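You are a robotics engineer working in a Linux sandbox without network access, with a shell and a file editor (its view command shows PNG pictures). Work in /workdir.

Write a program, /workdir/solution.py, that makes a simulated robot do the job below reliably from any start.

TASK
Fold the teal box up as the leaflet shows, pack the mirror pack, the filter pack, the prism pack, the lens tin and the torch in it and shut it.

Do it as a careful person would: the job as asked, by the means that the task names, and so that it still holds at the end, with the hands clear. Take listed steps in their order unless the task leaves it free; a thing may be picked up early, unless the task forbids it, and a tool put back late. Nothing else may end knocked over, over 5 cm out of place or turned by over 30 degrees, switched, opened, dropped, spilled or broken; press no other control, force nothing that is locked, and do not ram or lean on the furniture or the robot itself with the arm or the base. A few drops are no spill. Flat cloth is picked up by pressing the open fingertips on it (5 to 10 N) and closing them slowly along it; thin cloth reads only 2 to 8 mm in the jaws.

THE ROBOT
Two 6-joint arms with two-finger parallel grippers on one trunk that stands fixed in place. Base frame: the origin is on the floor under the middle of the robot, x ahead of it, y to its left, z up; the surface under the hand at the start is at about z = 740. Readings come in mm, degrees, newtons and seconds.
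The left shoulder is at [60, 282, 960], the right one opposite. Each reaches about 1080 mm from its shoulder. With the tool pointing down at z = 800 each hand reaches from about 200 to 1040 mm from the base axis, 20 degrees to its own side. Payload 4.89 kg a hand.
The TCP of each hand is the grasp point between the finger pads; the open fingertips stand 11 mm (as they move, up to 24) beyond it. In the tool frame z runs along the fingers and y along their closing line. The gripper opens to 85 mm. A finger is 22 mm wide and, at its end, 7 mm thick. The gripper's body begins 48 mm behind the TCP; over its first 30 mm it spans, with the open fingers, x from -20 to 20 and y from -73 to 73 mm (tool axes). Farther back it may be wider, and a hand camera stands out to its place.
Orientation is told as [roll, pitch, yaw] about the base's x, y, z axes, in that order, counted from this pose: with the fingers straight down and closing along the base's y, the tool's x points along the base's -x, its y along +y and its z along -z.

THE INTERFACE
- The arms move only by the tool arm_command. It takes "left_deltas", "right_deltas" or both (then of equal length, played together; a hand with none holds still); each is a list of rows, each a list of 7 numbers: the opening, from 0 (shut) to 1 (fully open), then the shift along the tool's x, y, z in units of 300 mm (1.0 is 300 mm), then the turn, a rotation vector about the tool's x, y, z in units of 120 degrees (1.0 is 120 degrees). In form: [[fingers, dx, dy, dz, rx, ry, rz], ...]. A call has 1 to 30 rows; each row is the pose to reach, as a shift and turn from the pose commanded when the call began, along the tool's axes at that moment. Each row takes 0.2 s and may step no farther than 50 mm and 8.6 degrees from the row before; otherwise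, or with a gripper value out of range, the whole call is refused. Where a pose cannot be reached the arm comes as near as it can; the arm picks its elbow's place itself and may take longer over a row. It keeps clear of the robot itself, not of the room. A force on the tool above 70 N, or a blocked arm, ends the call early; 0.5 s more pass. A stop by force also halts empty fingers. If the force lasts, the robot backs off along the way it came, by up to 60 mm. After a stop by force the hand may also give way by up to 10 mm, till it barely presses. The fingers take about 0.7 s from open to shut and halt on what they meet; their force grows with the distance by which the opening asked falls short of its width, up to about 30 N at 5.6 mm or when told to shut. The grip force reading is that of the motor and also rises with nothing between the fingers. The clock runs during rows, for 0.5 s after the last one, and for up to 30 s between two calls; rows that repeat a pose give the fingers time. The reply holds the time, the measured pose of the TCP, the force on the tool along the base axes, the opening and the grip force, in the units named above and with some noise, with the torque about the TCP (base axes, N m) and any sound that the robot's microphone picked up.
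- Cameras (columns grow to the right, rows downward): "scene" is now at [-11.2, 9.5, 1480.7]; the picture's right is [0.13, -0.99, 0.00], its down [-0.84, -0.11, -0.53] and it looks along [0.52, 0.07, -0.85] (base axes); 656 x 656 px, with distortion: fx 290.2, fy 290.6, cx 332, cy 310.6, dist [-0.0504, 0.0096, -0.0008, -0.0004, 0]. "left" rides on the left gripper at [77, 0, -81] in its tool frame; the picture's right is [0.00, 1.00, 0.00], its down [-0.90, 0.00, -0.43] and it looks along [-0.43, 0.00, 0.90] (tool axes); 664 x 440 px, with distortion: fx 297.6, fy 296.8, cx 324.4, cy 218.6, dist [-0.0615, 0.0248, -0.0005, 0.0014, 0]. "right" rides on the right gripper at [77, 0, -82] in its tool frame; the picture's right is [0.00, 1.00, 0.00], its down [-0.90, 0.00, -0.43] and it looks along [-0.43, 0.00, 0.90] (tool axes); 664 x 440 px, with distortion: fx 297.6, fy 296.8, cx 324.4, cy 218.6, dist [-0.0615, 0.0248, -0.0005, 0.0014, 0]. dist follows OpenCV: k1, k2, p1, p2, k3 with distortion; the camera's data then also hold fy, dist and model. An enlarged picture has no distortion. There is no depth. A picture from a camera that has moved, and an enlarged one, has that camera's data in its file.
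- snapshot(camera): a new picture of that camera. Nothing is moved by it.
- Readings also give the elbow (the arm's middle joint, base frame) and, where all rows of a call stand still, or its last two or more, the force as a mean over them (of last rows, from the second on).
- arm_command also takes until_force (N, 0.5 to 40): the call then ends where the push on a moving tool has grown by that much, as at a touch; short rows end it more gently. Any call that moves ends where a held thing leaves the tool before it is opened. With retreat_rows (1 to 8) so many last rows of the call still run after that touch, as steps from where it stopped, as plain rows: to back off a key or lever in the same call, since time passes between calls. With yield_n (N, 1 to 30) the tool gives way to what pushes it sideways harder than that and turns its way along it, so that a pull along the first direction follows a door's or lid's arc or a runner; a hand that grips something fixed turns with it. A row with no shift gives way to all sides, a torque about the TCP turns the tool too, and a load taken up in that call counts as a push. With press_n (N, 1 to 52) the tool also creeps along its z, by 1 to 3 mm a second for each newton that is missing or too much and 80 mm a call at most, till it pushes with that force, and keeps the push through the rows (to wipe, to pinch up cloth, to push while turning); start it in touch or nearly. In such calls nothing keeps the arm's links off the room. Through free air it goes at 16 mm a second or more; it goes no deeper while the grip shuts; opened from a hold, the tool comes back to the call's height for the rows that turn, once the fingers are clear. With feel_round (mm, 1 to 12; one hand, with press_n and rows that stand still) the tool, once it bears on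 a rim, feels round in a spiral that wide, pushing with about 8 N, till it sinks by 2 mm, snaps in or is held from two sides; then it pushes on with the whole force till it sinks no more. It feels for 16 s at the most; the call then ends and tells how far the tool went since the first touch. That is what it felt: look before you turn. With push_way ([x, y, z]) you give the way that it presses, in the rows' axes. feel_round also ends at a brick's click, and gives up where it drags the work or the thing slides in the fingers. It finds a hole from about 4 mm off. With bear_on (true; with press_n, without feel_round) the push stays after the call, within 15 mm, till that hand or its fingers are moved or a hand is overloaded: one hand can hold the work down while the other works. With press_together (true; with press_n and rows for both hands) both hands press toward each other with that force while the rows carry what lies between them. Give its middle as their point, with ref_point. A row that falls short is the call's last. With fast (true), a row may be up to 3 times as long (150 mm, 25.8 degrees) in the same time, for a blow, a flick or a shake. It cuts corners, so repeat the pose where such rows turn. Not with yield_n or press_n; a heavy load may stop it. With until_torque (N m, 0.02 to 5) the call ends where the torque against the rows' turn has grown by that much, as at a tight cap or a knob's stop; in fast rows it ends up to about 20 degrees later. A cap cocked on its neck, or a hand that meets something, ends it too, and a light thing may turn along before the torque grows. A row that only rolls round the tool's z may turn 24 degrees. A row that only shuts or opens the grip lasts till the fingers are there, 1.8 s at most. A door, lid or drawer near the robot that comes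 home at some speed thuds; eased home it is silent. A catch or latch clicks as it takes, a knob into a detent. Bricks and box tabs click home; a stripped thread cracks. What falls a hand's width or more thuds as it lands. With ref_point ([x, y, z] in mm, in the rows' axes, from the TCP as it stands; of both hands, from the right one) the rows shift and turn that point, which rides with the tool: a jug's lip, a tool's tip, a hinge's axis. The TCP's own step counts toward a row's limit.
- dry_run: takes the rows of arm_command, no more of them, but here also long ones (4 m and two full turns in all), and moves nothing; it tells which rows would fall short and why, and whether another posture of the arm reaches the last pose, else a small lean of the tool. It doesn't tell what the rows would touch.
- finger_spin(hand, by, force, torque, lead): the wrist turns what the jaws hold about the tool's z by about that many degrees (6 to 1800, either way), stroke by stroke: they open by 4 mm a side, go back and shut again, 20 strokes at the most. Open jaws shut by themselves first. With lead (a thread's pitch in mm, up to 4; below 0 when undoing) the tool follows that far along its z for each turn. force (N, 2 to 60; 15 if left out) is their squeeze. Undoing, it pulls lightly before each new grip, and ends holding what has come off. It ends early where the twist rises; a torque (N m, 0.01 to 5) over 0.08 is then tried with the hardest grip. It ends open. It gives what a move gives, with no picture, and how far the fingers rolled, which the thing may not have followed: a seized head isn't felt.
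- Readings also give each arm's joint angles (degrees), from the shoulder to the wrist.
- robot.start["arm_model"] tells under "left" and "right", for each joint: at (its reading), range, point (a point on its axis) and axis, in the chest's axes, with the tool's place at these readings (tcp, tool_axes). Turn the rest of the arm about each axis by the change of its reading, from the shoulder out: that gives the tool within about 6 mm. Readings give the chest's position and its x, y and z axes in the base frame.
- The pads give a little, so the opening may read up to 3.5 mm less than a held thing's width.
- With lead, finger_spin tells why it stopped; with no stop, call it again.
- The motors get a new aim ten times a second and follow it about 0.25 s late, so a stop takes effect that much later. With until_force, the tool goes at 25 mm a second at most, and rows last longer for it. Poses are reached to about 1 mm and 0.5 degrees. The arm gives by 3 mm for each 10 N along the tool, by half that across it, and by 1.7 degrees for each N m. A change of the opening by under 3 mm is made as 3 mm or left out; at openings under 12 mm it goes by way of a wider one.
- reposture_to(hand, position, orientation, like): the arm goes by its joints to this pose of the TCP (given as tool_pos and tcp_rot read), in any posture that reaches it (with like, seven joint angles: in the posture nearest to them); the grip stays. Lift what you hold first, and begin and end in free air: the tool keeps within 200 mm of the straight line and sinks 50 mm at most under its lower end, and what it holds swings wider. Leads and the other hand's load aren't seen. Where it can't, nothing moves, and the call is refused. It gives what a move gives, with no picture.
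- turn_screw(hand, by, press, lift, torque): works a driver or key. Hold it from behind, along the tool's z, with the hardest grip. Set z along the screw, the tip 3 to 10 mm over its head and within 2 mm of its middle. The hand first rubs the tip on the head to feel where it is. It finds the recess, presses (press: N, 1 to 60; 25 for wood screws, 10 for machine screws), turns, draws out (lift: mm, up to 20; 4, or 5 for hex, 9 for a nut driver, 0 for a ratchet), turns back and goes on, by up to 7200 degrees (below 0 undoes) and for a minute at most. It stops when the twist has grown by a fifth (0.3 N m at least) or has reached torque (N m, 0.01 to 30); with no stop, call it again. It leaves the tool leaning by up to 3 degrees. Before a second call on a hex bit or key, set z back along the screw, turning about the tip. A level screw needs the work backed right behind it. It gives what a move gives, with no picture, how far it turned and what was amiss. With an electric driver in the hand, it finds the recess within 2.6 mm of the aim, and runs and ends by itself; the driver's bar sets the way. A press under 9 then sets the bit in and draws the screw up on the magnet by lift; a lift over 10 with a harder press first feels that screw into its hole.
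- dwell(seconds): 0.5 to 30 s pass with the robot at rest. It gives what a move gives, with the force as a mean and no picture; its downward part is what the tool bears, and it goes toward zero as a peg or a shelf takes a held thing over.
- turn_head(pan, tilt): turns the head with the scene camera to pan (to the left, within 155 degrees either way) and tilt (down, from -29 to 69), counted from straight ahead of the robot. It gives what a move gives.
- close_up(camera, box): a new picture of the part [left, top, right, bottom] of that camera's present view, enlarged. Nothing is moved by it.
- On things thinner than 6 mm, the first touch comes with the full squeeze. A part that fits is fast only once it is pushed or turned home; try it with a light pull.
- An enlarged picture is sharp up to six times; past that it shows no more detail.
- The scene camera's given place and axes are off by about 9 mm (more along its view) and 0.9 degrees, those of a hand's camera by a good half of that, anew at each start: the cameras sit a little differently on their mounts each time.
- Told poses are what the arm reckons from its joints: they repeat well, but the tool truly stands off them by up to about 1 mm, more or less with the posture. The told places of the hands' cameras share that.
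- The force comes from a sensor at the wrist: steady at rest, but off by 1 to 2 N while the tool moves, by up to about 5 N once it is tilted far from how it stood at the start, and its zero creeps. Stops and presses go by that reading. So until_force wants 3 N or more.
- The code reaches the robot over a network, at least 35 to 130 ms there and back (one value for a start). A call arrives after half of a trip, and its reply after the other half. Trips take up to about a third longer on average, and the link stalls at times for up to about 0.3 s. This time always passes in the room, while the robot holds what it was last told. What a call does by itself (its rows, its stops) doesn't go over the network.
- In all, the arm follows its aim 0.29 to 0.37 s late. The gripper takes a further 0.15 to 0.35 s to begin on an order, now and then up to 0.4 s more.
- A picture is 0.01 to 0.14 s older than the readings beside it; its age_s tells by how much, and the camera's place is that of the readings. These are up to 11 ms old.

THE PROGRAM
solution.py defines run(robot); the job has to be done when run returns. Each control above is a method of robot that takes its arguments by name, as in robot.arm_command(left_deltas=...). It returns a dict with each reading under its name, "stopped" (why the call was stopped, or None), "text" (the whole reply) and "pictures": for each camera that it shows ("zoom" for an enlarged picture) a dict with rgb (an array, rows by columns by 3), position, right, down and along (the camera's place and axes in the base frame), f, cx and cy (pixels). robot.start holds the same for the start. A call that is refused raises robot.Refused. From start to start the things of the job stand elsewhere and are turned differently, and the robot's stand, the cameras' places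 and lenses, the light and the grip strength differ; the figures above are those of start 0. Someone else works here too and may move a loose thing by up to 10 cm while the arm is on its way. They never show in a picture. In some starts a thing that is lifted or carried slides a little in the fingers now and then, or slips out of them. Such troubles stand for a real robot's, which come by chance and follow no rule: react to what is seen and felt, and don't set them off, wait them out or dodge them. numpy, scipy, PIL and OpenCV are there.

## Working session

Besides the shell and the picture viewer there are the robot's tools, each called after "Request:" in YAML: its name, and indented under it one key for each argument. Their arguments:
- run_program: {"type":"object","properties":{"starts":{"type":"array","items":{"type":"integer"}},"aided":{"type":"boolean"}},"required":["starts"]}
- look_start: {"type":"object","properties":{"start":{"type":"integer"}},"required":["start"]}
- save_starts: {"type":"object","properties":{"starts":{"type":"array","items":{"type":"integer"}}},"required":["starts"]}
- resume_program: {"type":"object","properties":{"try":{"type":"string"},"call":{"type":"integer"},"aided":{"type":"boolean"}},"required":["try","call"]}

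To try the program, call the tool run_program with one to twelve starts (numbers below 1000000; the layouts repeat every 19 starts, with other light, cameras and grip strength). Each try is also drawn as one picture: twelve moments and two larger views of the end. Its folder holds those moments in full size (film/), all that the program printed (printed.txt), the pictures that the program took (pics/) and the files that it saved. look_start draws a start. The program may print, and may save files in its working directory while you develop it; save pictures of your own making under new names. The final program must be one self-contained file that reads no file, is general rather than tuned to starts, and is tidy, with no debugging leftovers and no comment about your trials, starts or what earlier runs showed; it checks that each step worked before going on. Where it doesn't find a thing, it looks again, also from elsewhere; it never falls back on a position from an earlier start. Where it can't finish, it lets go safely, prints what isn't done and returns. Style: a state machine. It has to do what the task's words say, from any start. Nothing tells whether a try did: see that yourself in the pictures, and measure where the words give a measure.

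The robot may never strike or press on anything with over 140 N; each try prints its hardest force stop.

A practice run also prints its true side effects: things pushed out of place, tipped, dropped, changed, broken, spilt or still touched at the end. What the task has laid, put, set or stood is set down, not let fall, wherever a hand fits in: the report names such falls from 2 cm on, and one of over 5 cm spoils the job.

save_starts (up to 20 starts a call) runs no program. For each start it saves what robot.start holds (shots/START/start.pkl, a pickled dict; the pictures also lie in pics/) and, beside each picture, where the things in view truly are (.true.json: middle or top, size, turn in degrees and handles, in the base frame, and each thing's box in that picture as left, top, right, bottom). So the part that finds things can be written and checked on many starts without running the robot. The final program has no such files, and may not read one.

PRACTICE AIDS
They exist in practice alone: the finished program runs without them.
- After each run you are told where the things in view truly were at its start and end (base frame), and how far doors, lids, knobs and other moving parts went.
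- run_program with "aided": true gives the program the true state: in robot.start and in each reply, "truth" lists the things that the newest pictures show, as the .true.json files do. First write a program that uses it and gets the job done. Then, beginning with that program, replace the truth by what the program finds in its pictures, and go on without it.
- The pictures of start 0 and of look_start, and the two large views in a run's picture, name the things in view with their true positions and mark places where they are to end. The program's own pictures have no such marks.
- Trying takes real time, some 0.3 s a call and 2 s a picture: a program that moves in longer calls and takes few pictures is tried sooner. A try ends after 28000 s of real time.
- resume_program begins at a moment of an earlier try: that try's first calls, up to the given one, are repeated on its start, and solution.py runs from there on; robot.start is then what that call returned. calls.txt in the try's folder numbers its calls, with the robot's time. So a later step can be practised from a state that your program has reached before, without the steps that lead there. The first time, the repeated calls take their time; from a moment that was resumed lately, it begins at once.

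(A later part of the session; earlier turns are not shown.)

View /tmp/m.png

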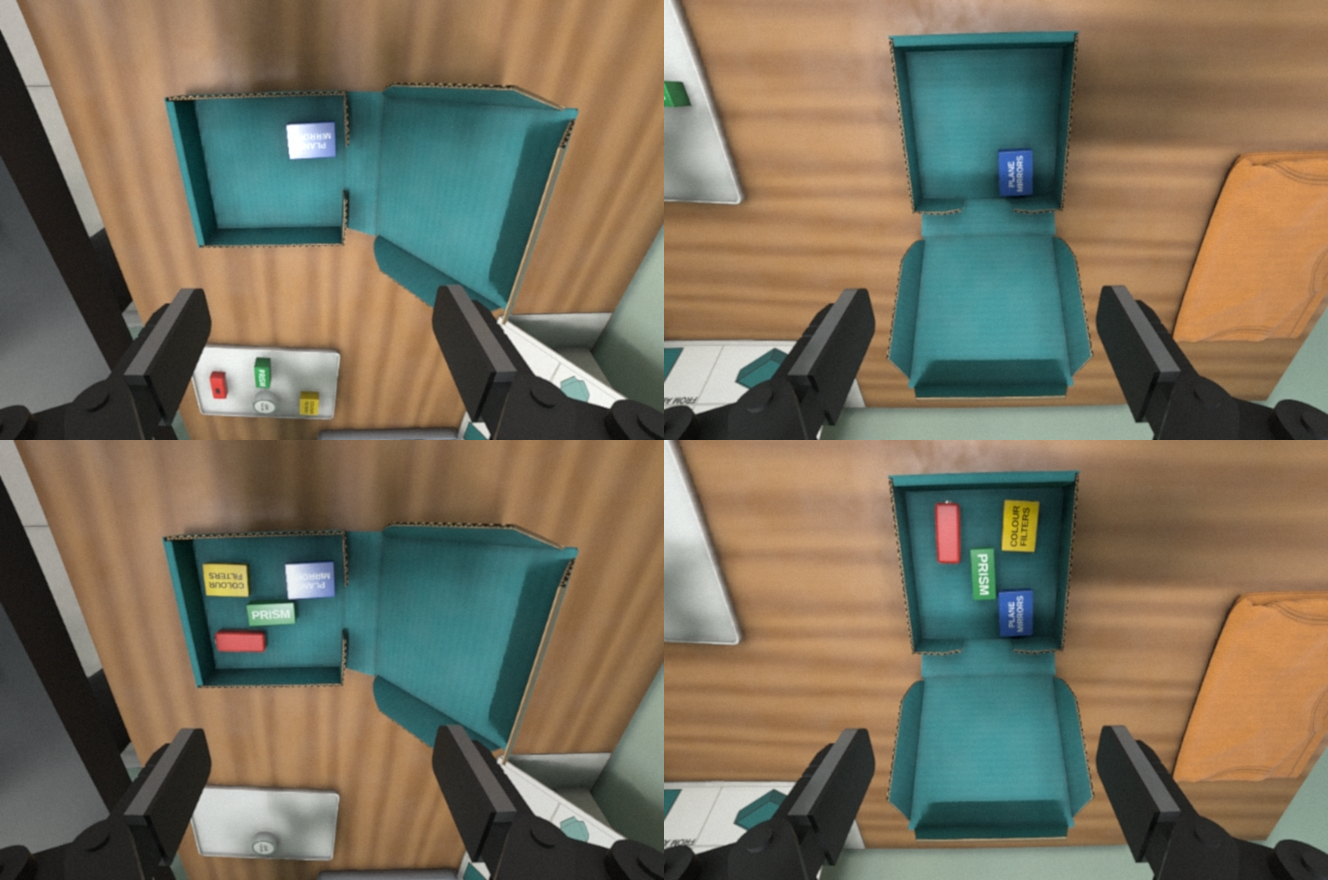

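```bash
cd /workdir && ls dev dev/final dev/final_v1 && wc -l dev/final/*.py dev/solution_v1_final.py
```

```text
dev:
build.py
e1.py
e10.py
e11.py
e12.py
e13.py
e14.py
e15.py
e16.py
e17.py
e18.py
e19.py
e2.py
e20.py
e3.py
e4.py
e5.py
e6.py
e7.py
e8.py
e9.py
ed.py
final
final_v1
hook.py
ik.py
lib0.py
lib1.py
lib2.py
log.sh
mk.sh
mock.py
mont.py
packed.py
packseq.py
rec.py
rect.py
roll.sh
scen.sh
solution_v1_final.py
sum.sh
t_agree.py
t_corner.py
t_disc.py
t_goods.py
t_measure.py
t_roll.py
tail.py
tinset.py
truth.py
vis.py

dev/final:
00_head.py
10_model.py
20_vision.py
30_goods.py
40_arms.py
50_poses.py
60_job.py

dev/final_v1:
00_head.py
10_model.py
20_vision.py
30_goods.py
40_arms.py
50_poses.py
60_job.py
    63 dev/final/00_head.py
   119 dev/final/10_model.py
   208 dev/final/20_vision.py
   111 dev/final/30_goods.py
   178 dev/final/40_arms.py
   118 dev/final/50_poses.py
   751 dev/final/60_job.py
  1506 dev/solution_v1_final.py
  3054 total
```

```bash
cd /workdir && cp dev/solution_v1_final.py solution.py && cat dev/build.py && cat dev/ed.py
```

```text
"""build.py final | dev [override] | resume RUN CALL STATE [override]"""
import sys,glob,pickle,numpy as np,py_compile
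src=''.join(open(f).read() for f in sorted(glob.glob('/workdir/dev/final/[0-9]*.py')))
if sys.argv[1]!='final':
    R=None
    if sys.argv[1]=='resume':
        D=pickle.load(open(glob.glob(f'/workdir/runs/{sys.argv[2]}')[0]+'/data.pkl','rb')); d=[d for d in D if d['call']==int(sys.argv[3])][0]
        R=dict(only='only' in sys.argv,call=d['call'],state=sys.argv[4],box={k:float(v) for k,v in {**d['after'],**{k:v for k,v in d['truth'].items() if abs(v-d['after'][k])>3}}.items()},mounts={h:[float(x) for x in m] for h,m in d['mounts'].items()},packed=list(d['packed']))
    src+=open('/workdir/dev/hook.py').read().replace('__OVERRIDE__',str('override' in sys.argv)).replace('__RESUME__',repr(R)).replace('__SCEN__',__import__('os').environ.get('SCEN','{}'))
open('/workdir/solution.py','w').write(src); py_compile.compile('/workdir/solution.py',doraise=True); print(len(src.splitlines()),'lines')
def sub(f,a,b,n=1):
    s=open(f).read(); assert s.count(a)>=1,(f,a[:60]); open(f,'w').write(s.replace(a,b,n))
def cut(f,a,b,new):
    s=open(f).read(); i=s.index(a); j=s.index(b,i); open(f,'w').write(s[:i]+new+s[j:])
HD,MO,V,G,A,P,J=(f'/workdir/dev/final/{n}.py' for n in '00_head 10_model 20_vision 30_goods 40_arms 50_poses 60_job'.split()); H='/workdir/dev/hook.py'
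```

```bash
cd /workdir && cat dev/final/00_head.py dev/final/10_model.py dev/final/30_goods.py
```

```text
"""Fold the teal mailer box as its leaflet shows, pack the five goods in it and shut it.

Lengths are in mm, angles in degrees and forces in N.  The box frame has its origin on the
table under the middle of the box's floor: u points to the lid, v to the left and w up.
A hand's pose is that of the end of its shut fingertips.
"""
import itertools
import re
from collections import Counter, namedtuple
from enum import Enum

import cv2
import numpy as np
from scipy.optimize import least_squares
from scipy.spatial.transform import Rotation

TABLE = 740.0
HANDS = ("left", "right")
SIGN = {"left": 1, "right": -1}
OTHER = {"left": "right", "right": "left"}
X, Y, Z = np.eye(3)


# ---------------------------------------------------------------------------- geometry

def vec(*numbers):
    return np.array(numbers, float)


def unit(v):
    return v / np.linalg.norm(v)


def cos_sin(angle):
    return np.cos(np.radians(angle)), np.sin(np.radians(angle))


def wrap(angle, period=360.0):
    return (angle + period / 2) % period - period / 2


def turn(axis, angle):
    """The rotation by an angle about a unit axis."""
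    c, s = cos_sin(angle)
    x, y, z = axis
    return c * np.eye(3) + s * np.array([[0, -z, y], [z, 0, -x], [-y, x, 0]]) + (1 - c) * np.outer(axis, axis)


def rotation_vector(matrix):
    return np.degrees(Rotation.from_matrix(matrix).as_rotvec())


def rotation(vector):
    return Rotation.from_rotvec(np.radians(vector)).as_matrix()


def axes_from(x, z):
    """Tool axes with the fingers along z and the camera's side as near to x as can be."""
    z = unit(z)
    x = unit(x - z * (x @ z))
    return np.column_stack([x, np.cross(z, x), z])


# ---------------------------------------------------------------------------- the box

CARD = 2.8
HALF_LENGTH, HALF_WIDTH = 91.5, 86.5
WALL = 48.1
EAR_HINGE = 88.0
LID_HINGE = HALF_LENGTH + WALL
LID_LENGTH = 172.9
FLAP_HINGE = LID_HINGE + LID_LENGTH
WING_HINGE = 82.0
FRONT_EDGE, FLAP_EDGE = 195.3, 353.5

# A panel of the flat blank: the panel it hangs on, the way from the crease to the free edge,
# its outline (ending on the crease) and the outline's edges that are creases, not cuts.
Panel = namedtuple("Panel", "parent out outline creases")


def blank_panels():
    def across(half):
        return half + [(u, -v) for u, v in reversed(half)]

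    panels = {
        "floor": Panel(None, None, across([(-HALF_LENGTH, HALF_WIDTH), (HALF_LENGTH, HALF_WIDTH)]), (0, 1, 2)),
        "front wall": Panel("floor", -X, across([(-HALF_LENGTH, 88), (-139.3, 88)]), (1,)),
        "wall top": Panel("front wall", -X, across([(-139.3, 84), (-146.3, 84)]), (1,)),
        "inner wall": Panel("wall top", -X, across(
            [(-146.3, 84), (-192.5, 80.5), (-192.5, 67), (-FRONT_EDGE, 64), (-FRONT_EDGE, 32), (-192.5, 29)]), ()),
        "back wall": Panel("floor", X, across([(HALF_LENGTH, 88), (LID_HINGE, 88)]), (1,)),
        "lid": Panel("back wall", X, across([(LID_HINGE, WING_HINGE), (FLAP_HINGE, WING_HINGE)]), (0, 1, 2)),
        "flap": Panel("lid", X, across([(FLAP_HINGE, 78), (FLAP_EDGE, 65)]), ()),
    }
    side = [(-EAR_HINGE, HALF_WIDTH), (-EAR_HINGE, 134.8), (EAR_HINGE, 134.8), (EAR_HINGE, HALF_WIDTH)]
    wing = [(146.5, WING_HINGE), (153, 97), (170, 110.5), (193, 121.8), (292, 121.8), (307, WING_HINGE)]
    for name, s in SIGN.items():
        panels[f"{name} side"] = Panel("floor", s * Y, [(u, s * v) for u, v in side], (0, 2))
        panels[f"{name} wing"] = Panel("lid", s * Y, [(u, s * v) for u, v in wing], ())
        for end, e, tip in (("front", -1, 147.5), ("back", 1, 144.5)):
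            ear = [(EAR_HINGE, 90.5), (tip, 90.5), (tip, 122), (tip - 19, 133), (EAR_HINGE, 133)]
            panels[f"{name} {end} ear"] = Panel(f"{name} side", e * X, [(e * u, s * v) for u, v in ear], ())
    return panels


PANELS = blank_panels()
HINGES = [name for name in PANELS if name != "floor"]
PLACE = ["x", "y", "heading"]


def hangs_on(name, hinge):
    return name is not None and (name == hinge or hangs_on(PANELS[name].parent, hinge))


def contains(outline, points):
    """Which of the points lie in an outline."""
    (u0, v0), (u1, v1) = np.array(outline).T, np.roll(outline, -1, 0).T
    u, v = points[:, :1], points[:, 1:2]
    crossed = ((v0 > v) != (v1 > v)) & (u < u0 + (u1 - u0) * (v - v0) / (v1 - v0 + 1e-9))
    return crossed.sum(1) % 2 == 1


def sample_panels(spacing=7.0):
    """Points along all outlines: their panel, place, tangent and outward way, and whether they are on a cut."""
    rows = []
    for index, panel in enumerate(PANELS.values()):
        corners = np.array([(u, v, 0.0) for u, v in panel.outline])
        for k, (a, b) in enumerate(zip(corners, np.roll(corners, -1, 0))):
            tangent = unit(b - a)
            outward = np.cross(tangent, Z)
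            outward *= -1 if contains(panel.outline, ((a + b) / 2 + outward)[None])[0] else 1
            count = max(1, int(np.linalg.norm(b - a) / spacing))
            cut = k not in panel.creases and k < len(corners) - 1
            rows += [(index, a + (b - a) * (i + 0.5) / count, tangent, outward, cut) for i in range(count)]
    return [np.array(column) for column in zip(*rows)]


EDGE_PANEL, EDGE_POINT, EDGE_TANGENT, EDGE_OUTWARD, EDGE_CUT = sample_panels()


class Box(dict):
    """The box's place on the table and the angle of each crease, from flat."""

    def changed(self, values):
        return Box({**self, **values})

    @property
    def origin(self):
        return vec(self["x"], self["y"], TABLE)

    @property
    def axes(self):
        return turn(Z, self["heading"])

    def to_base(self, points):
        return np.asarray(points, float) @ self.axes.T + self.origin

    def to_box(self, points):
        return (np.asarray(points, float) - self.origin) @ self.axes

    def frames(self):
        """For each panel, the rotation and shift that take its flat middle plane to the base frame."""
        frames = {}
        for name, panel in PANELS.items():
            if panel.parent is None:
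                frames[name] = self.axes, self.origin + Z * CARD / 2
                continue
            axes, shift = frames[panel.parent]
            fold = turn(vec(panel.out[1], -panel.out[0], 0), self[name])
            crease = vec(*panel.outline[0], 0)
            frames[name] = axes @ fold, shift + axes @ (crease - fold @ crease)
        return tuple(np.array(part) for part in zip(*frames.values()))

    def outline_points(self):
        axes, shifts = self.frames()
        return each_times(axes[EDGE_PANEL], EDGE_POINT) + shifts[EDGE_PANEL]


def each_times(matrices, vectors):
    return np.einsum("nij,nj->ni", matrices, vectors)


# ---------------------------------------------------------------------------- seeing the goods

TRAY = TABLE + 4

# A good's size, its colour (hue, spread of hue, least saturation; none for the tin) and its spot in the box.
Good = namedtuple("Good", "length width height colour spot")
GOODS = {
    "mirror pack": Good(55, 40, 18, (218, 17, 0.30), (52, 35)),
    "filter pack": Good(50, 36, 17, (53, 10, 0.35), (-43, 37)),
    "prism pack": Good(56, 26, 22, (135, 22, 0.20), (4, -4)),
    "lens tin": Good(46, 46, 19, None, (55, -33)),
    "torch": Good(62, 26, 18, (358, 14, 0.30), (-39, -40)),
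}

# The middle of the face that a good rests on, the heading of its length and the good as it lies.
Sighting = namedtuple("Sighting", "middle heading good")
WAYS = np.column_stack(cos_sin(np.arange(0, 360, 10)))


def find_good(view, good, near, reach):
    """Where a good is, on the level and within reach of a point; None where the view doesn't show it."""
    on_its_side = good._replace(width=good.height, height=good.width)
    for good in (good, on_its_side) if good.colour else (good,):
        steps = np.arange(-reach - good.length, reach + good.length + 1.0)
        grid = np.stack(np.broadcast_arrays(near[0] + steps, near[1] + steps[:, None], near[2] + good.height), -1)
        picture = cv2.cvtColor(sample(view.rgb, view.project(grid)) / 255, cv2.COLOR_RGB2HSV)
        found = find_pack(picture, good, view.position - grid[0, 0]) if good.colour else find_tin(picture, good)
        if found:
            return Sighting(grid[0, 0] + vec(found[0], found[1], -good.height), found[2], good)
    return None


def resting_point(view, sighting):
    """The point under a good, on the table where there is wood round it and else on the tray."""
    ring = sighting.middle + np.column_stack([WAYS, np.zeros(len(WAYS))]) * 0.6 * sighting.good.length
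    return vec(*sighting.middle[:2], TABLE if sample(view.wood, view.project(ring)).mean() > 0.4 else TRAY)


def find_pack(picture, good, eye):
    """The coloured patch of a top view, if any, whose hull is that of the pack seen from the eye."""
    hue, spread, least = good.colour
    mask = (np.abs(wrap(picture[..., 0] - hue)) < spread) & (picture[..., 1] > least) & (picture[..., 2] > 0.12)
    mask = cv2.morphologyEx(mask.astype(np.uint8), cv2.MORPH_CLOSE, np.ones((3, 3)))
    mask = cv2.morphologyEx(mask, cv2.MORPH_OPEN, np.ones((3, 3)))
    corners = np.array(list(itertools.product((-0.5, 0.5), repeat=2))) * (good.length, good.width)

    def misfit(place, extent):
        top = place[:2] + corners @ turn(Z, place[2])[:2, :2].T
        foot = top + (eye[:2] - top) * good.height / (eye[2] + good.height)
        error = (np.vstack([top, foot]) @ WAYS.T).max(0) - extent
        return error - 0.5 * error.mean()

    fits = []
    for contour in cv2.findContours(mask, cv2.RETR_EXTERNAL, cv2.CHAIN_APPROX_SIMPLE)[0]:
        hull = cv2.convexHull(contour)
        if 0.6 < cv2.contourArea(hull) / (good.length * good.width) < 2.5:
            extent = (hull[:, 0] @ WAYS.T).max(0)
            fits += [least_squares(misfit, [*hull[:, 0].mean(0), heading], args=(extent,))
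                     for heading in (0, 45, 90, 135)]
    best = min(fits, key=lambda result: result.cost, default=None)
    return tuple(best.x) if best and np.sqrt(np.mean(best.fun ** 2)) < 2.5 else None


def rim_match(light, diameter):
    """For each point of a top view, how much of a rim runs round it."""
    slope = np.stack(np.gradient(light)[::-1], -1)
    rim = np.zeros_like(light)
    for x, y in WAYS:
        across = np.abs(slope @ np.float32([x, y])) - 1.5 * np.abs(slope @ np.float32([-y, x]))
        across = np.clip(across / 0.03, -0.3, 1)
        for radius in diameter / 2 - vec(0.5, 1.5, 2.5, 3.5):
            shift = np.float32([[1, 0, -radius * x], [0, 1, -radius * y]])
            rim += cv2.warpAffine(across, shift, light.shape) / (4 * len(WAYS))
    return np.maximum(cv2.GaussianBlur(rim, (0, 0), 0.7), 0)


def label_match(light):
    """For each point of a top view, how well the ink round it agrees with the two lines on the tin's label."""
    ink = cv2.GaussianBlur(cv2.morphologyEx(light, cv2.MORPH_BLACKHAT, np.ones((9, 9))), (0, 0), 1.2)
    y, x = np.mgrid[-17:18, -17:18]
    disc = np.hypot(x, y) < 17.5
    mean, square = (cv2.filter2D(ink ** power, -1, disc / disc.sum()) for power in (1, 2))
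    best = 0
    for c, s in WAYS[:len(WAYS) // 2]:
        lines = (np.abs(x * c + y * s) < 12.5) & (np.abs(np.abs(y * c - x * s) - 4.7) < 3)
        pattern = disc * (lines - lines[disc].mean()) / (lines[disc].std() * disc.sum())
        best = np.maximum(best, cv2.filter2D(ink, -1, pattern))
    return best / np.sqrt(np.abs(square - mean ** 2) + 1e-5)


def disc_match(picture, diameter):
    """For each point of a top view, how well a grey disc on a coloured ground fits there."""
    grey = np.clip((0.35 - picture[..., 1]) / 0.15, 0, 1) * (picture[..., 2] > 0.2)
    ground = np.clip((picture[..., 1] - 0.2) / 0.15, 0, 1)
    beyond = np.hypot(*np.mgrid[-32:33, -32:33]) - diameter / 2
    disc, ring = beyond < -1, (beyond > 2) & (beyond < 8)
    return cv2.filter2D(grey, -1, disc / disc.sum()) * cv2.filter2D(ground, -1, ring / ring.sum())


def find_tin(picture, good):
    """The place in a top view, if any, of a colourless, labelled lid with a rim all round, or of the bare underside."""
    light = cv2.GaussianBlur(np.log(picture[..., 2] + 0.05), (0, 0), 0.8)
    plain = cv2.blur(((picture[..., 1] < 0.3) & (picture[..., 2] > 0.15)).astype(np.float32), (29, 29))
    lid = rim_match(light, good.width) * label_match(light) * (plain > 0.7)
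    for score, least in ((lid, 0.27), (disc_match(picture, good.width), 0.7)):
        if score.max() > least:
            row, column = np.unravel_index(score.argmax(), score.shape)
            return column, row, None
    return None
```

```bash
cd /workdir && sed -n 1,400p dev/final/60_job.py
```

```text
# ---------------------------------------------------------------------------- the job

EARS = [(side, end) for side in ("right", "left") for end in ("front", "back")]
FOLDING_PLACE = (515.0, 288.0)
PACKING_PLACE = (440.0, 290.0)
LOOKOUTS = [(400, -110), (530, -110), (400, 100), (300, -60), (430, -300), (400, 290), (300, 150)]
SPRUNG_OPEN = {"back wall": 43, "lid": 33, "left wing": 72, "right wing": 72, "flap": 72}
SETTING_TIME = 10
LEAST_WIDTH = 10
CROSSING, BESIDE_BOX = -10.0, -150.0


class Job:
    """The robot's skills with the box, and what is known of the box and the goods."""

    def __init__(self, robot):
        self.robot, self.arms = robot, Arms(robot)
        self.mounts = {hand: np.zeros(6) for hand in HANDS}
        self.box, self.expected, self.table_views = None, {}, []
        self.packed, self.unsettled, self.astray = set(), set(), {}
        self.efforts, self.misses, self.wrong_sightings = Counter(), Counter(), Counter()
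        self.tab_presses, self.flap_went_down = 0, False

    # ------------------------------------------------------------------------ moving about the box

    def placed(self, pose):
        return placed(self.box, pose)

    def go(self, hand, *poses, **how):
        self.arms.move({hand: [self.placed(pose) for pose in poses]}, **how)

    def go_both(self, *pairs, **how):
        self.arms.move({hand: [self.placed(pose) for pose in way] for hand, way in zip(HANDS, zip(*pairs))}, **how)

    def headroom(self):
        return max(self.box.outline_points()[:, 2].max() + 50, TABLE + 110)

    def travel(self, hand, pose, height=None):
        self.arms.travel(hand, self.placed(pose), self.headroom() if height is None else TABLE + height)

    def park(self, hand):
        x, y = (450, 570) if hand == "left" else (440, min(self.box["y"], 290) - 350)
        pose = Pose(vec(x, y, TABLE + 190), upright(bearing(hand, self.box.origin)), OPEN)
        self.arms.travel(hand, pose, self.headroom() if hand == "left" else TABLE + 130)

    def clear_hands(self):
        """Park the right hand; the left one goes first where it is over it."""
        if self.arms.pose["right"].tip[2] < min(TABLE + 100, self.arms.pose["left"].tip[2]):
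            self.park("left")
        self.park("right")

    def let_go(self):
        """Free both hands of whatever they pinch or press; a good is set down first."""
        for hand in HANDS:
            pose, width = self.arms.pose[hand], self.arms.opening(hand)
            if pose.opening == 0 and width > LEAST_WIDTH:
                self.arms.touch(hand, at_height(pose, TABLE))
            if pose.opening == 0 and width > 1.5:
                self.arms.grip(hand, max(30.0, width + 8))
            self.arms.move({hand: [backed(self.arms.pose[hand], 45)]}, step=15, rest=1)
            self.arms.resync(hand)

    # ------------------------------------------------------------------------ looking

    def view(self, camera):
        picture = self.robot.snapshot(camera=camera)["pictures"][camera]
        return View(camera, picture, self.mounts.get(camera, np.zeros(6)))

    def view_from(self, hand, tip, yaw, height=None):
        middle = bearing(hand, tip)
        pose = Pose(tip, upright(middle + np.clip(wrap(yaw - middle), -155, 155)), OPEN)
        self.arms.travel(hand, pose, height or tip[2])
        return self.view(hand)

    def search_table(self, box):
        """Roughly where the box is, by the head's camera; the head turns where it doesn't see it."""
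        for pan in (None, 15, 40, -10):
            if pan is not None:
                self.arms.note(self.robot.turn_head(pan=pan, tilt=58))
            found, score = search_place(self.view("scene"), box.changed({"x": 520, "y": 200}), 400, 180)
            if score > 0.55:
                return found
        raise Trouble("the box is not in sight")

    def find_blank(self):
        """Find the flat blank, and from views of it how the cameras sit on the hands."""
        box = self.box = self.search_table(Box(dict.fromkeys(PLACE + HINGES, 0.0)))
        self.park("right")
        views = [self.view_from("left", box.to_base((75, 0, 290)), box["heading"] - 90)]
        x, y, _ = box.to_base((FLAP_EDGE - FRONT_EDGE) * X)
        guesses = box, box.changed({"x": x, "y": y, "heading": wrap(box["heading"] + 180)})
        box = best_match(views, [fit(views, search_place(views[0], guess, 120, 18)[0]) for guess in guesses], reach=4.0)
        views += [self.view_from("left", box.to_base((150, 0, 200)), box["heading"]),
                  self.view_from("left", box.to_base((0, 0, 220)), box["heading"] + 90)]
        self.park("left")
        middle = box.to_base(50 * X)
        views += [self.view_from("right", middle + (-20, -140, 250), 90),
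                  self.view_from("right", middle + (-60, -60, 190), 0),
                  self.view_from("right", box.to_base((-60, -80, 100)), 20)]
        box = fit(views, box, mounts=self.mounts)
        if min(agreement([view], box).mean() for view in views) < 0.7:
            raise Trouble("the views of the blank don't agree")
        self.box, self.table_views = box, views

    def inspect(self):
        """Clear the hands and measure the box: its place, the creases just worked on and what is in it."""
        self.clear_hands()
        for _ in range(3):
            shape = self.box.to_box(self.box.changed(self.expected).outline_points())
            (front, _, _), (back, _, top) = shape.min(0), shape.max(0)
            height = max(240, top + 60, self.headroom() - TABLE)
            views = [self.view_from("left", self.box.to_base((u, v, height)), self.box["heading"] + yaw)
                     for u, v, yaw in (((front + back) / 2, 25, -90), (front + 115, 0, 0))]
            box = measure(views, self.box, self.expected)
            if agreement(views, box).mean() < 0.6:
                box = self.measure_afresh(views)
            if agreement(views, box).mean() >= 0.6:
                self.box, self.expected = box, {}
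                self.check_goods(views)
                return
            self.park("left")
            self.box = self.search_table(self.box)
        raise Trouble("the box doesn't look as it should")

    def measure_afresh(self, views):
        """Measure a box that is not as expected: it may have been moved, or its lid may have sprung open."""
        boxes = []
        for expected in [self.expected] + [SPRUNG_OPEN] * bool(self.box["flap"] > 45):
            places = [search_place(views[0], box, 130, 42)[0] for box in (self.box, self.box.changed(expected))]
            boxes += [measure(views, box, expected) for box in (self.box, *places)]
        return best_match(views, boxes)

    def confirm(self, hand):
        """Check, from where a hand is about to work, that the box has not been moved."""
        views = [self.view(hand)]
        guesses = self.box, search_place(views[0], self.box, 100, 12)[0]
        box = best_match(views, [fit(views, guess, reaches=(8, 5, 3)) for guess in guesses], reach=3.0)
        if agreement(views, box, reach=3.0).mean() < 0.25 or np.linalg.norm(box.origin - self.box.origin) > 10:
            raise Trouble("the box is not where it was")

    def check_goods(self, views):
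        """Note which goods the views show on their spots in the open box, and which lie astray in it."""
        self.astray = {}
        if self.box["flap"] < 50 or self.box["back wall"] > 65:
            return
        for name, view in itertools.product(GOODS, views):
            sighting = find_good(view, GOODS[name], self.box.to_base(CARD * Z), 75)
            if sighting and np.abs(self.box.to_box(sighting.middle)[:2]).max() < 80:
                self.astray[name] = sighting
        for name, sighting in list(self.astray.items()):
            self.packed.discard(name)
            if self.is_stowed(name, sighting) or self.efforts[name] > 6:
                self.packed.add(name)
                del self.astray[name]

    def is_stowed(self, name, sighting):
        """Whether a good lies on its spot, and was set down there rather than lost from the fingers."""
        askew = 0 if sighting.heading is None else wrap(sighting.heading - self.box["heading"], 180)
        off = np.linalg.norm(self.box.to_box(sighting.middle)[:2] - sighting.good.spot)
        return off < 9 and abs(askew) < 20 and name not in self.unsettled

    # ------------------------------------------------------------------------ moving the box

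    def is_at(self, place):
        return np.linalg.norm(self.box.origin[:2] - place) < 10 and abs(self.box["heading"]) < 4

    def finger_room(self, box, crease):
        """How much of the table, where the fingers come down beside a flat panel, is taken."""
        spots = [crease.point + crease.out * (crease.length + d) + np.cross(Z, crease.out) * t
                 for d in range(8, 42, 6) for t in range(-60, 61, 10)]
        return obstructed(self.table_views, box.to_base(spots)).mean()

    def second_side_place(self):
        """The folding place, or one farther left where the right hand would have no room there."""
        def crowding(place):
            return round(self.finger_room(self.box.changed(dict(zip(PLACE, (*place, 0)))), side_crease("right")), 2)

        places = [vec(*FOLDING_PLACE) + vec(-4, 16) * k for k in range(4)]
        return min(places, key=crowding) if "right" in self.flat_sides() else places[0]

    def sliding_way(self, place, pinch):
        """The box's places on a way to a place that sweeps over least of what else is on the table."""
        start, goal = vec(*(self.box[key] for key in PLACE)), vec(*place, 0)
        shape = self.box.to_box(self.box.outline_points()) * (1.04, 1.08, 0)

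        def way(x, y, turned):
            via = vec(*(start + goal)[:2] / 2 + (x, y), start[2] * (1 - turned))
            stations = np.vstack([np.linspace(start, via, 6)[1:], np.linspace(via, goal, 6)[1:]])
            return [self.box.changed(dict(zip(PLACE, station))) for station in stations]

        def cost(via):
            boxes = way(*via)
            nearest = min(np.linalg.norm(from_shoulder("left", box.to_base(pinch.tip))) for box in boxes)
            swept = obstructed(self.table_views, np.array([box.to_base(shape) for box in boxes])).sum()
            return swept + max(0, 320 - nearest) * 10 + np.hypot(*via[:2]) / 20 + 6 * abs(via[2] - 0.5)

        return way(*min(itertools.product((-50, 0, 50), (0, 40, 80), (0.1, 0.5, 0.9)), key=cost))

    def slide_box(self, place):
        """Take the box by a raised side and slide it to a place."""
        side = "left" if self.box["left side"] > 70 else "right"
        lean = 30 * cos_sin(self.box[f"{side} side"])[0]
        pinch = Pose(vec(40, SIGN[side] * (HALF_WIDTH + 0.5), 18), upright(0), 0.0)
        beside = shifted(pinch, SIGN[side] * lean * Y)._replace(opening=32.0)
        self.travel("left", shifted(beside, 60 * Z))
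        self.confirm("left")
        self.go("left", shifted(beside, 40 * Z))
        if self.arms.touch("left", self.placed(beside), 4.0):
            raise Trouble("the fingers don't get astride the side")
        self.go("left", pinch, rest=1)
        if not 1.5 < self.arms.opening("left") < 6:
            raise Trouble("the side is not in the fingers")
        boxes = self.sliding_way(place, pinch)
        self.box = boxes[-1]
        way = [placed(box, shifted(pinch, 2 * Z)) for box in boxes] + [self.placed(pinch)]
        self.arms.move({"left": way}, step=20, swing=5)
        self.arms.grip("left", 32.0)

    # ------------------------------------------------------------------------ folding

    def hold_down(self, holder, hold, force, hover):
        """Pin the floor with one hand and bring the other to hover over its work."""
        worker = OTHER[holder]
        goals = {holder: shifted(hold, 60 * Z), worker: hover}
        for hand in HANDS:
            self.travel(hand, goals[hand], None if hand == "left" else 130)
        if not self.arms.touch(holder, self.placed(shifted(hold, -6 * Z)), 4.0):
            raise Trouble("the floor of the box is not felt")
        if abs(self.arms.pose[holder].tip[2] - TABLE - hold.tip[2]) > 4:
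            raise Trouble("the finger has met something else than the floor")
        self.arms.bear_down(holder, force)
        self.confirm(worker)

    def pry_up(self, hand, crease, angle, push):
        """Get both fingertips under a panel's edge; returns the crease as felt and how far in they are.

        One finger lifts the edge by friction while the other waits on the table, then they change over.
        """
        edge = crease.length
        self.go(hand, crease.pose((edge + 7, 12)))
        if not self.arms.touch(hand, self.placed(crease.pose((edge + 7, -5)))):
            raise Trouble("the table is not felt")
        level = self.arms.pose[hand].tip[2] - self.placed(crease.pose((edge + 7, 0))).tip[2]
        if level > 2.2:
            raise Trouble("the fingers have come down on something")
        crease = crease._replace(point=crease.point + level * Z)
        near, far = edge - push * GIVE, edge + 4
        if edge * cos_sin(angle)[1] > 5:
            self.go(hand, crease.pose((near, 0.5)), step=3)
            return crease, near
        self.go(hand, crease.pose((edge + 5, -0.4), (edge + 12, 0.8)), step=4, rest=1)
        unloaded = self.arms.force(hand)
        self.go(hand, crease.pose((near, -0.4), (far, 0.8)), step=2, rest=1)
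        felt = (self.arms.force(hand) - unloaded) @ self.box.axes @ crease.out
        slack = np.clip((push - felt) * GIVE, -1.5, 2.5)
        near, far = near - slack, far - slack
        self.go(hand, crease.pose((near, -0.4), (far, 0.8)), step=1, rest=1)
        self.go(hand, crease.pose((near, 6), (far, 0.5)), step=1, rest=1)
        for places in (((near, 6), (far, 6)), ((far, 0.5), (near, 0.5))):
            self.go(hand, *(crease.pose(place, (near, 0.5)) for place in places), step=1, swing=1.5, rest=1)
        return crease, near

    def flat_sides(self):
        return [side for side in HANDS if self.box[f"{side} side"] < 72]

    def side_plan(self, lifter, side, u):
        crease = side_crease(side, u)
        return lifter, side, crease, holding_pose(u / 2, -30 * SIGN[side], -90 * SIGN[side], 20)

    def raise_first_side(self):
        """Raise the side that has room beside it and that the arms reach where the blank lies."""
        plans = [self.side_plan("left" if (self.box.axes @ Y)[1] * SIGN[side] > 0 else "right", side, u)
                 for side in HANDS for u in (0, 28, -28)]

        def cost(plan):
            lifter, _, crease, _ = plan
            reach = np.linalg.norm(from_shoulder(lifter, self.box.to_base(crease.pose((55, 0)).tip)))
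            return 20 * self.finger_room(self.box, crease) + abs(crease.point[0]) / 200 + abs(reach - 560) / 1000

        for hand in HANDS:
            self.park(hand)
        for lifter, side, crease, hold in sorted(plans, key=cost):
            poses = {lifter: [crease.pose((55, 130)), crease.pose((62, -5)), crease.over(152, 40)],
                     OTHER[lifter]: [shifted(hold, 60 * Z), hold, hold]}
            ways = {hand: route(hand, self.arms.pose[hand], self.placed(way[0]), TABLE + 130)[1:]
                    + [self.placed(pose) for pose in way[1:]] for hand, way in poses.items()}
            if self.arms.can_reach(ways):
                return self.raise_side(lifter, side, crease, hold)
        raise Trouble("no side of the blank is in reach")

    def raise_second_side(self):
        side = min(self.flat_sides(), key=lambda side: self.box[f"{side} side"])
        self.raise_side(*self.side_plan(side, side, 0))

    def raise_side(self, hand, side, crease, hold):
        """Lift a side and bend it far past the upright, so that it springs back to stand."""
        self.expected = {f"{side} side": 86, f"{side} front ear": -12, f"{side} back ear": -12}
        self.hold_down(OTHER[hand], hold, 30, crease.pose((55, 130)))
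        crease, radius = self.pry_up(hand, crease, self.box[f"{side} side"], 11)
        self.go(hand, *(crease.under(angle, radius, 5.5) for angle in range(10, 51, 5)), crease.pose((12, 30)), step=4)
        self.go(hand, *(crease.over(angle, 40.3) for angle in (*range(90, 147, 8), 152)), step=6, rest=1)
        self.arms.wait(SETTING_TIME)
        self.go(hand, *(crease.over(angle, 40.3) for angle in range(152, 89, -10)),
                crease.pose((15, 38)), crease.pose((30, 42)), crease.pose((30, 90)), step=12)

    def open_ears(self):
        return [(side, end) for side, end in EARS if self.box[f"{side} {end} ear"] < 68]

    def fold_ears(self):
        """Sweep the open ears of one side inward, which pushes the side out; then set it upright again."""
        hand = self.open_ears()[0][0]
        ends = [end for side, end in self.open_ears() if side == hand]
        self.expected = {f"{hand} side": 87, **{f"{hand} {end} ear": 83 for end in ends}}
        hover = Pose(vec(0, SIGN[hand] * 130, 170), upright(-90 * SIGN[hand]), OPEN)
        self.hold_down(OTHER[hand], holding_pose(0, -30 * SIGN[hand], -90 * SIGN[hand], 20), 25, hover)
        for end in ends:
            way, last = (-1, 137) if end == "front" else (1, 145)
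            self.travel(hand, ear_pose(hand, way, -40, last), 75)
            self.go(hand, *(ear_pose(hand, way, a, last) for a in (*range(-24, last, 12), last)), step=10, rest=1)
            self.arms.wait(SETTING_TIME)
            self.go(hand, *(ear_pose(hand, way, a, last) for a in (*range(last, 62, -15), 62)), step=15)
        beside = side_crease(hand).pose((16, 38))
        self.travel(hand, beside, 90)
        self.arms.touch(hand, self.placed(side_crease(hand).over(100, 40)), 5.0)
        self.arms.wait(3)
        self.go(hand, beside, shifted(beside, 70 * Z), step=15)

    def raise_front_wall(self):
        """Lift the front wall and bend its top over the ears."""
        self.expected = {"front wall": 52, "wall top": 31, "inner wall": 16}
        self.hold_down("left", holding_pose(35, 30, 70, 25), 30, FRONT_CREASE.pose((110, 130)))
        crease, radius = self.pry_up("right", FRONT_CREASE, self.box["front wall"], 8)
        angles = (6, 10, 14, 18, 22, 28, 34, 40, 50, 60, 70, 80, 90)
        radii = np.interp(angles, (6, 22), (radius, crease.length - 2))
        self.go("right", *(crease.under(a, radius, 6 + a / 12) for a, radius in zip(angles, radii)), step=6)
        self.go("right", *(crease.over(angle, 44, 47.8) for angle in (110, 135, 160, 180)), step=6, rest=1)
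        self.arms.wait(SETTING_TIME)
        self.go("right", *(crease.over(angle, 44, 47.8) for angle in (160, 135, 110)),
                crease.pose((10, 90)), crease.pose((55, 85)), crease.pose((65, 120)), step=12)

    def front_stands(self):
        return self.box["front wall"] > 80 and self.box["wall top"] + self.box["inner wall"] > 160

    def front_is_locked(self):
        """The wall stays up, and both tabs were heard to click home or have been pressed three times."""
        if self.arms.clicks >= 2:
            return self.box["front wall"] > 80
        return self.front_stands() and self.tab_presses >= 3

    def roll_front_wall(self):
        """Roll the inner wall down between the fingers, then press its tabs into their slots."""
        self.expected = {"front wall": 89, "wall top": 89, "inner wall": 90}
        self.hold_down("left", holding_pose(35, 30, 70, 25), 35, Pose(vec(-130, -30, 170), upright(90), OPEN))
        if not self.front_stands():
            self.arms.clicks = self.tab_presses = 0
            edge = self.box.to_box(self.box.outline_points()[EDGE_PANEL == list(PANELS).index("inner wall")])
            u, _, w = edge[edge[:, 2].argmax()]
            self.go("right", astride_pose(u - 25, 130, 60), astride_pose(u - 25, min(w - 14, 80), 60))
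            self.go("right", astride_pose(*ROLL[0]), step=12)
        self.go("right", astride_pose(*ROLL[1]), step=12, rest=1)
        for stage in ROLL[2:]:
            self.go("right", astride_pose(*stage), step=4, rest=1)
            if self.arms.force("right")[2] > 32:
                raise Trouble("a finger has landed on the front wall")
        self.squeeze_front_wall()
        self.press_tabs()

    def squeeze_front_wall(self):
        """The tabs drag on the floor at the end, so the hand helps the fingers by pulling till the wall is shut."""
        before = OPEN
        for pull in (0, 2, 4, 6, 8, 10):
            self.go("right", astride_pose(-85.5 - pull, 9, 5), step=2, rest=4)
            if self.arms.opening("right") < 9.7 or before < 11:
                break
            before = self.arms.opening("right")
        shut = self.arms.opening("right") < 12.5
        self.go("right", astride_pose(-85.5, 9, 5), step=2)
        self.arms.grip("right", 34.0)
        self.arms.rise("right", TABLE + 85)
        if not shut:
            raise Trouble("the inner wall doesn't go home")
        self.box = self.box.changed({f"{side} {part}": 89 for side in HANDS for part in ("side", "front ear")})

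    def press_tabs(self):
        for u, v in ((-87, -10), (-85.5, -48), (-84, -10)):
            top = Pose(vec(u, v, 62), upright(90), 0.0)
            self.go("right", shifted(top, 18 * Z), rest=2)
            self.go("right", top)
            self.go("right", shifted(top, -24 * Z), step=2, rest=3)
            self.arms.rise("right", TABLE + 80)
        self.tab_presses += 1

    def hold_for_lid(self, hover):
        self.hold_down("right", holding_pose(-28, -30, -105, 25), 35, hover)

    def hold_under_lid(self):
        height = self.headroom() - TABLE + 10
        self.hold_for_lid(Pose(vec(140, 60, max(height, 200)), upright(-90), OPEN))

    def lift_lid(self):
```

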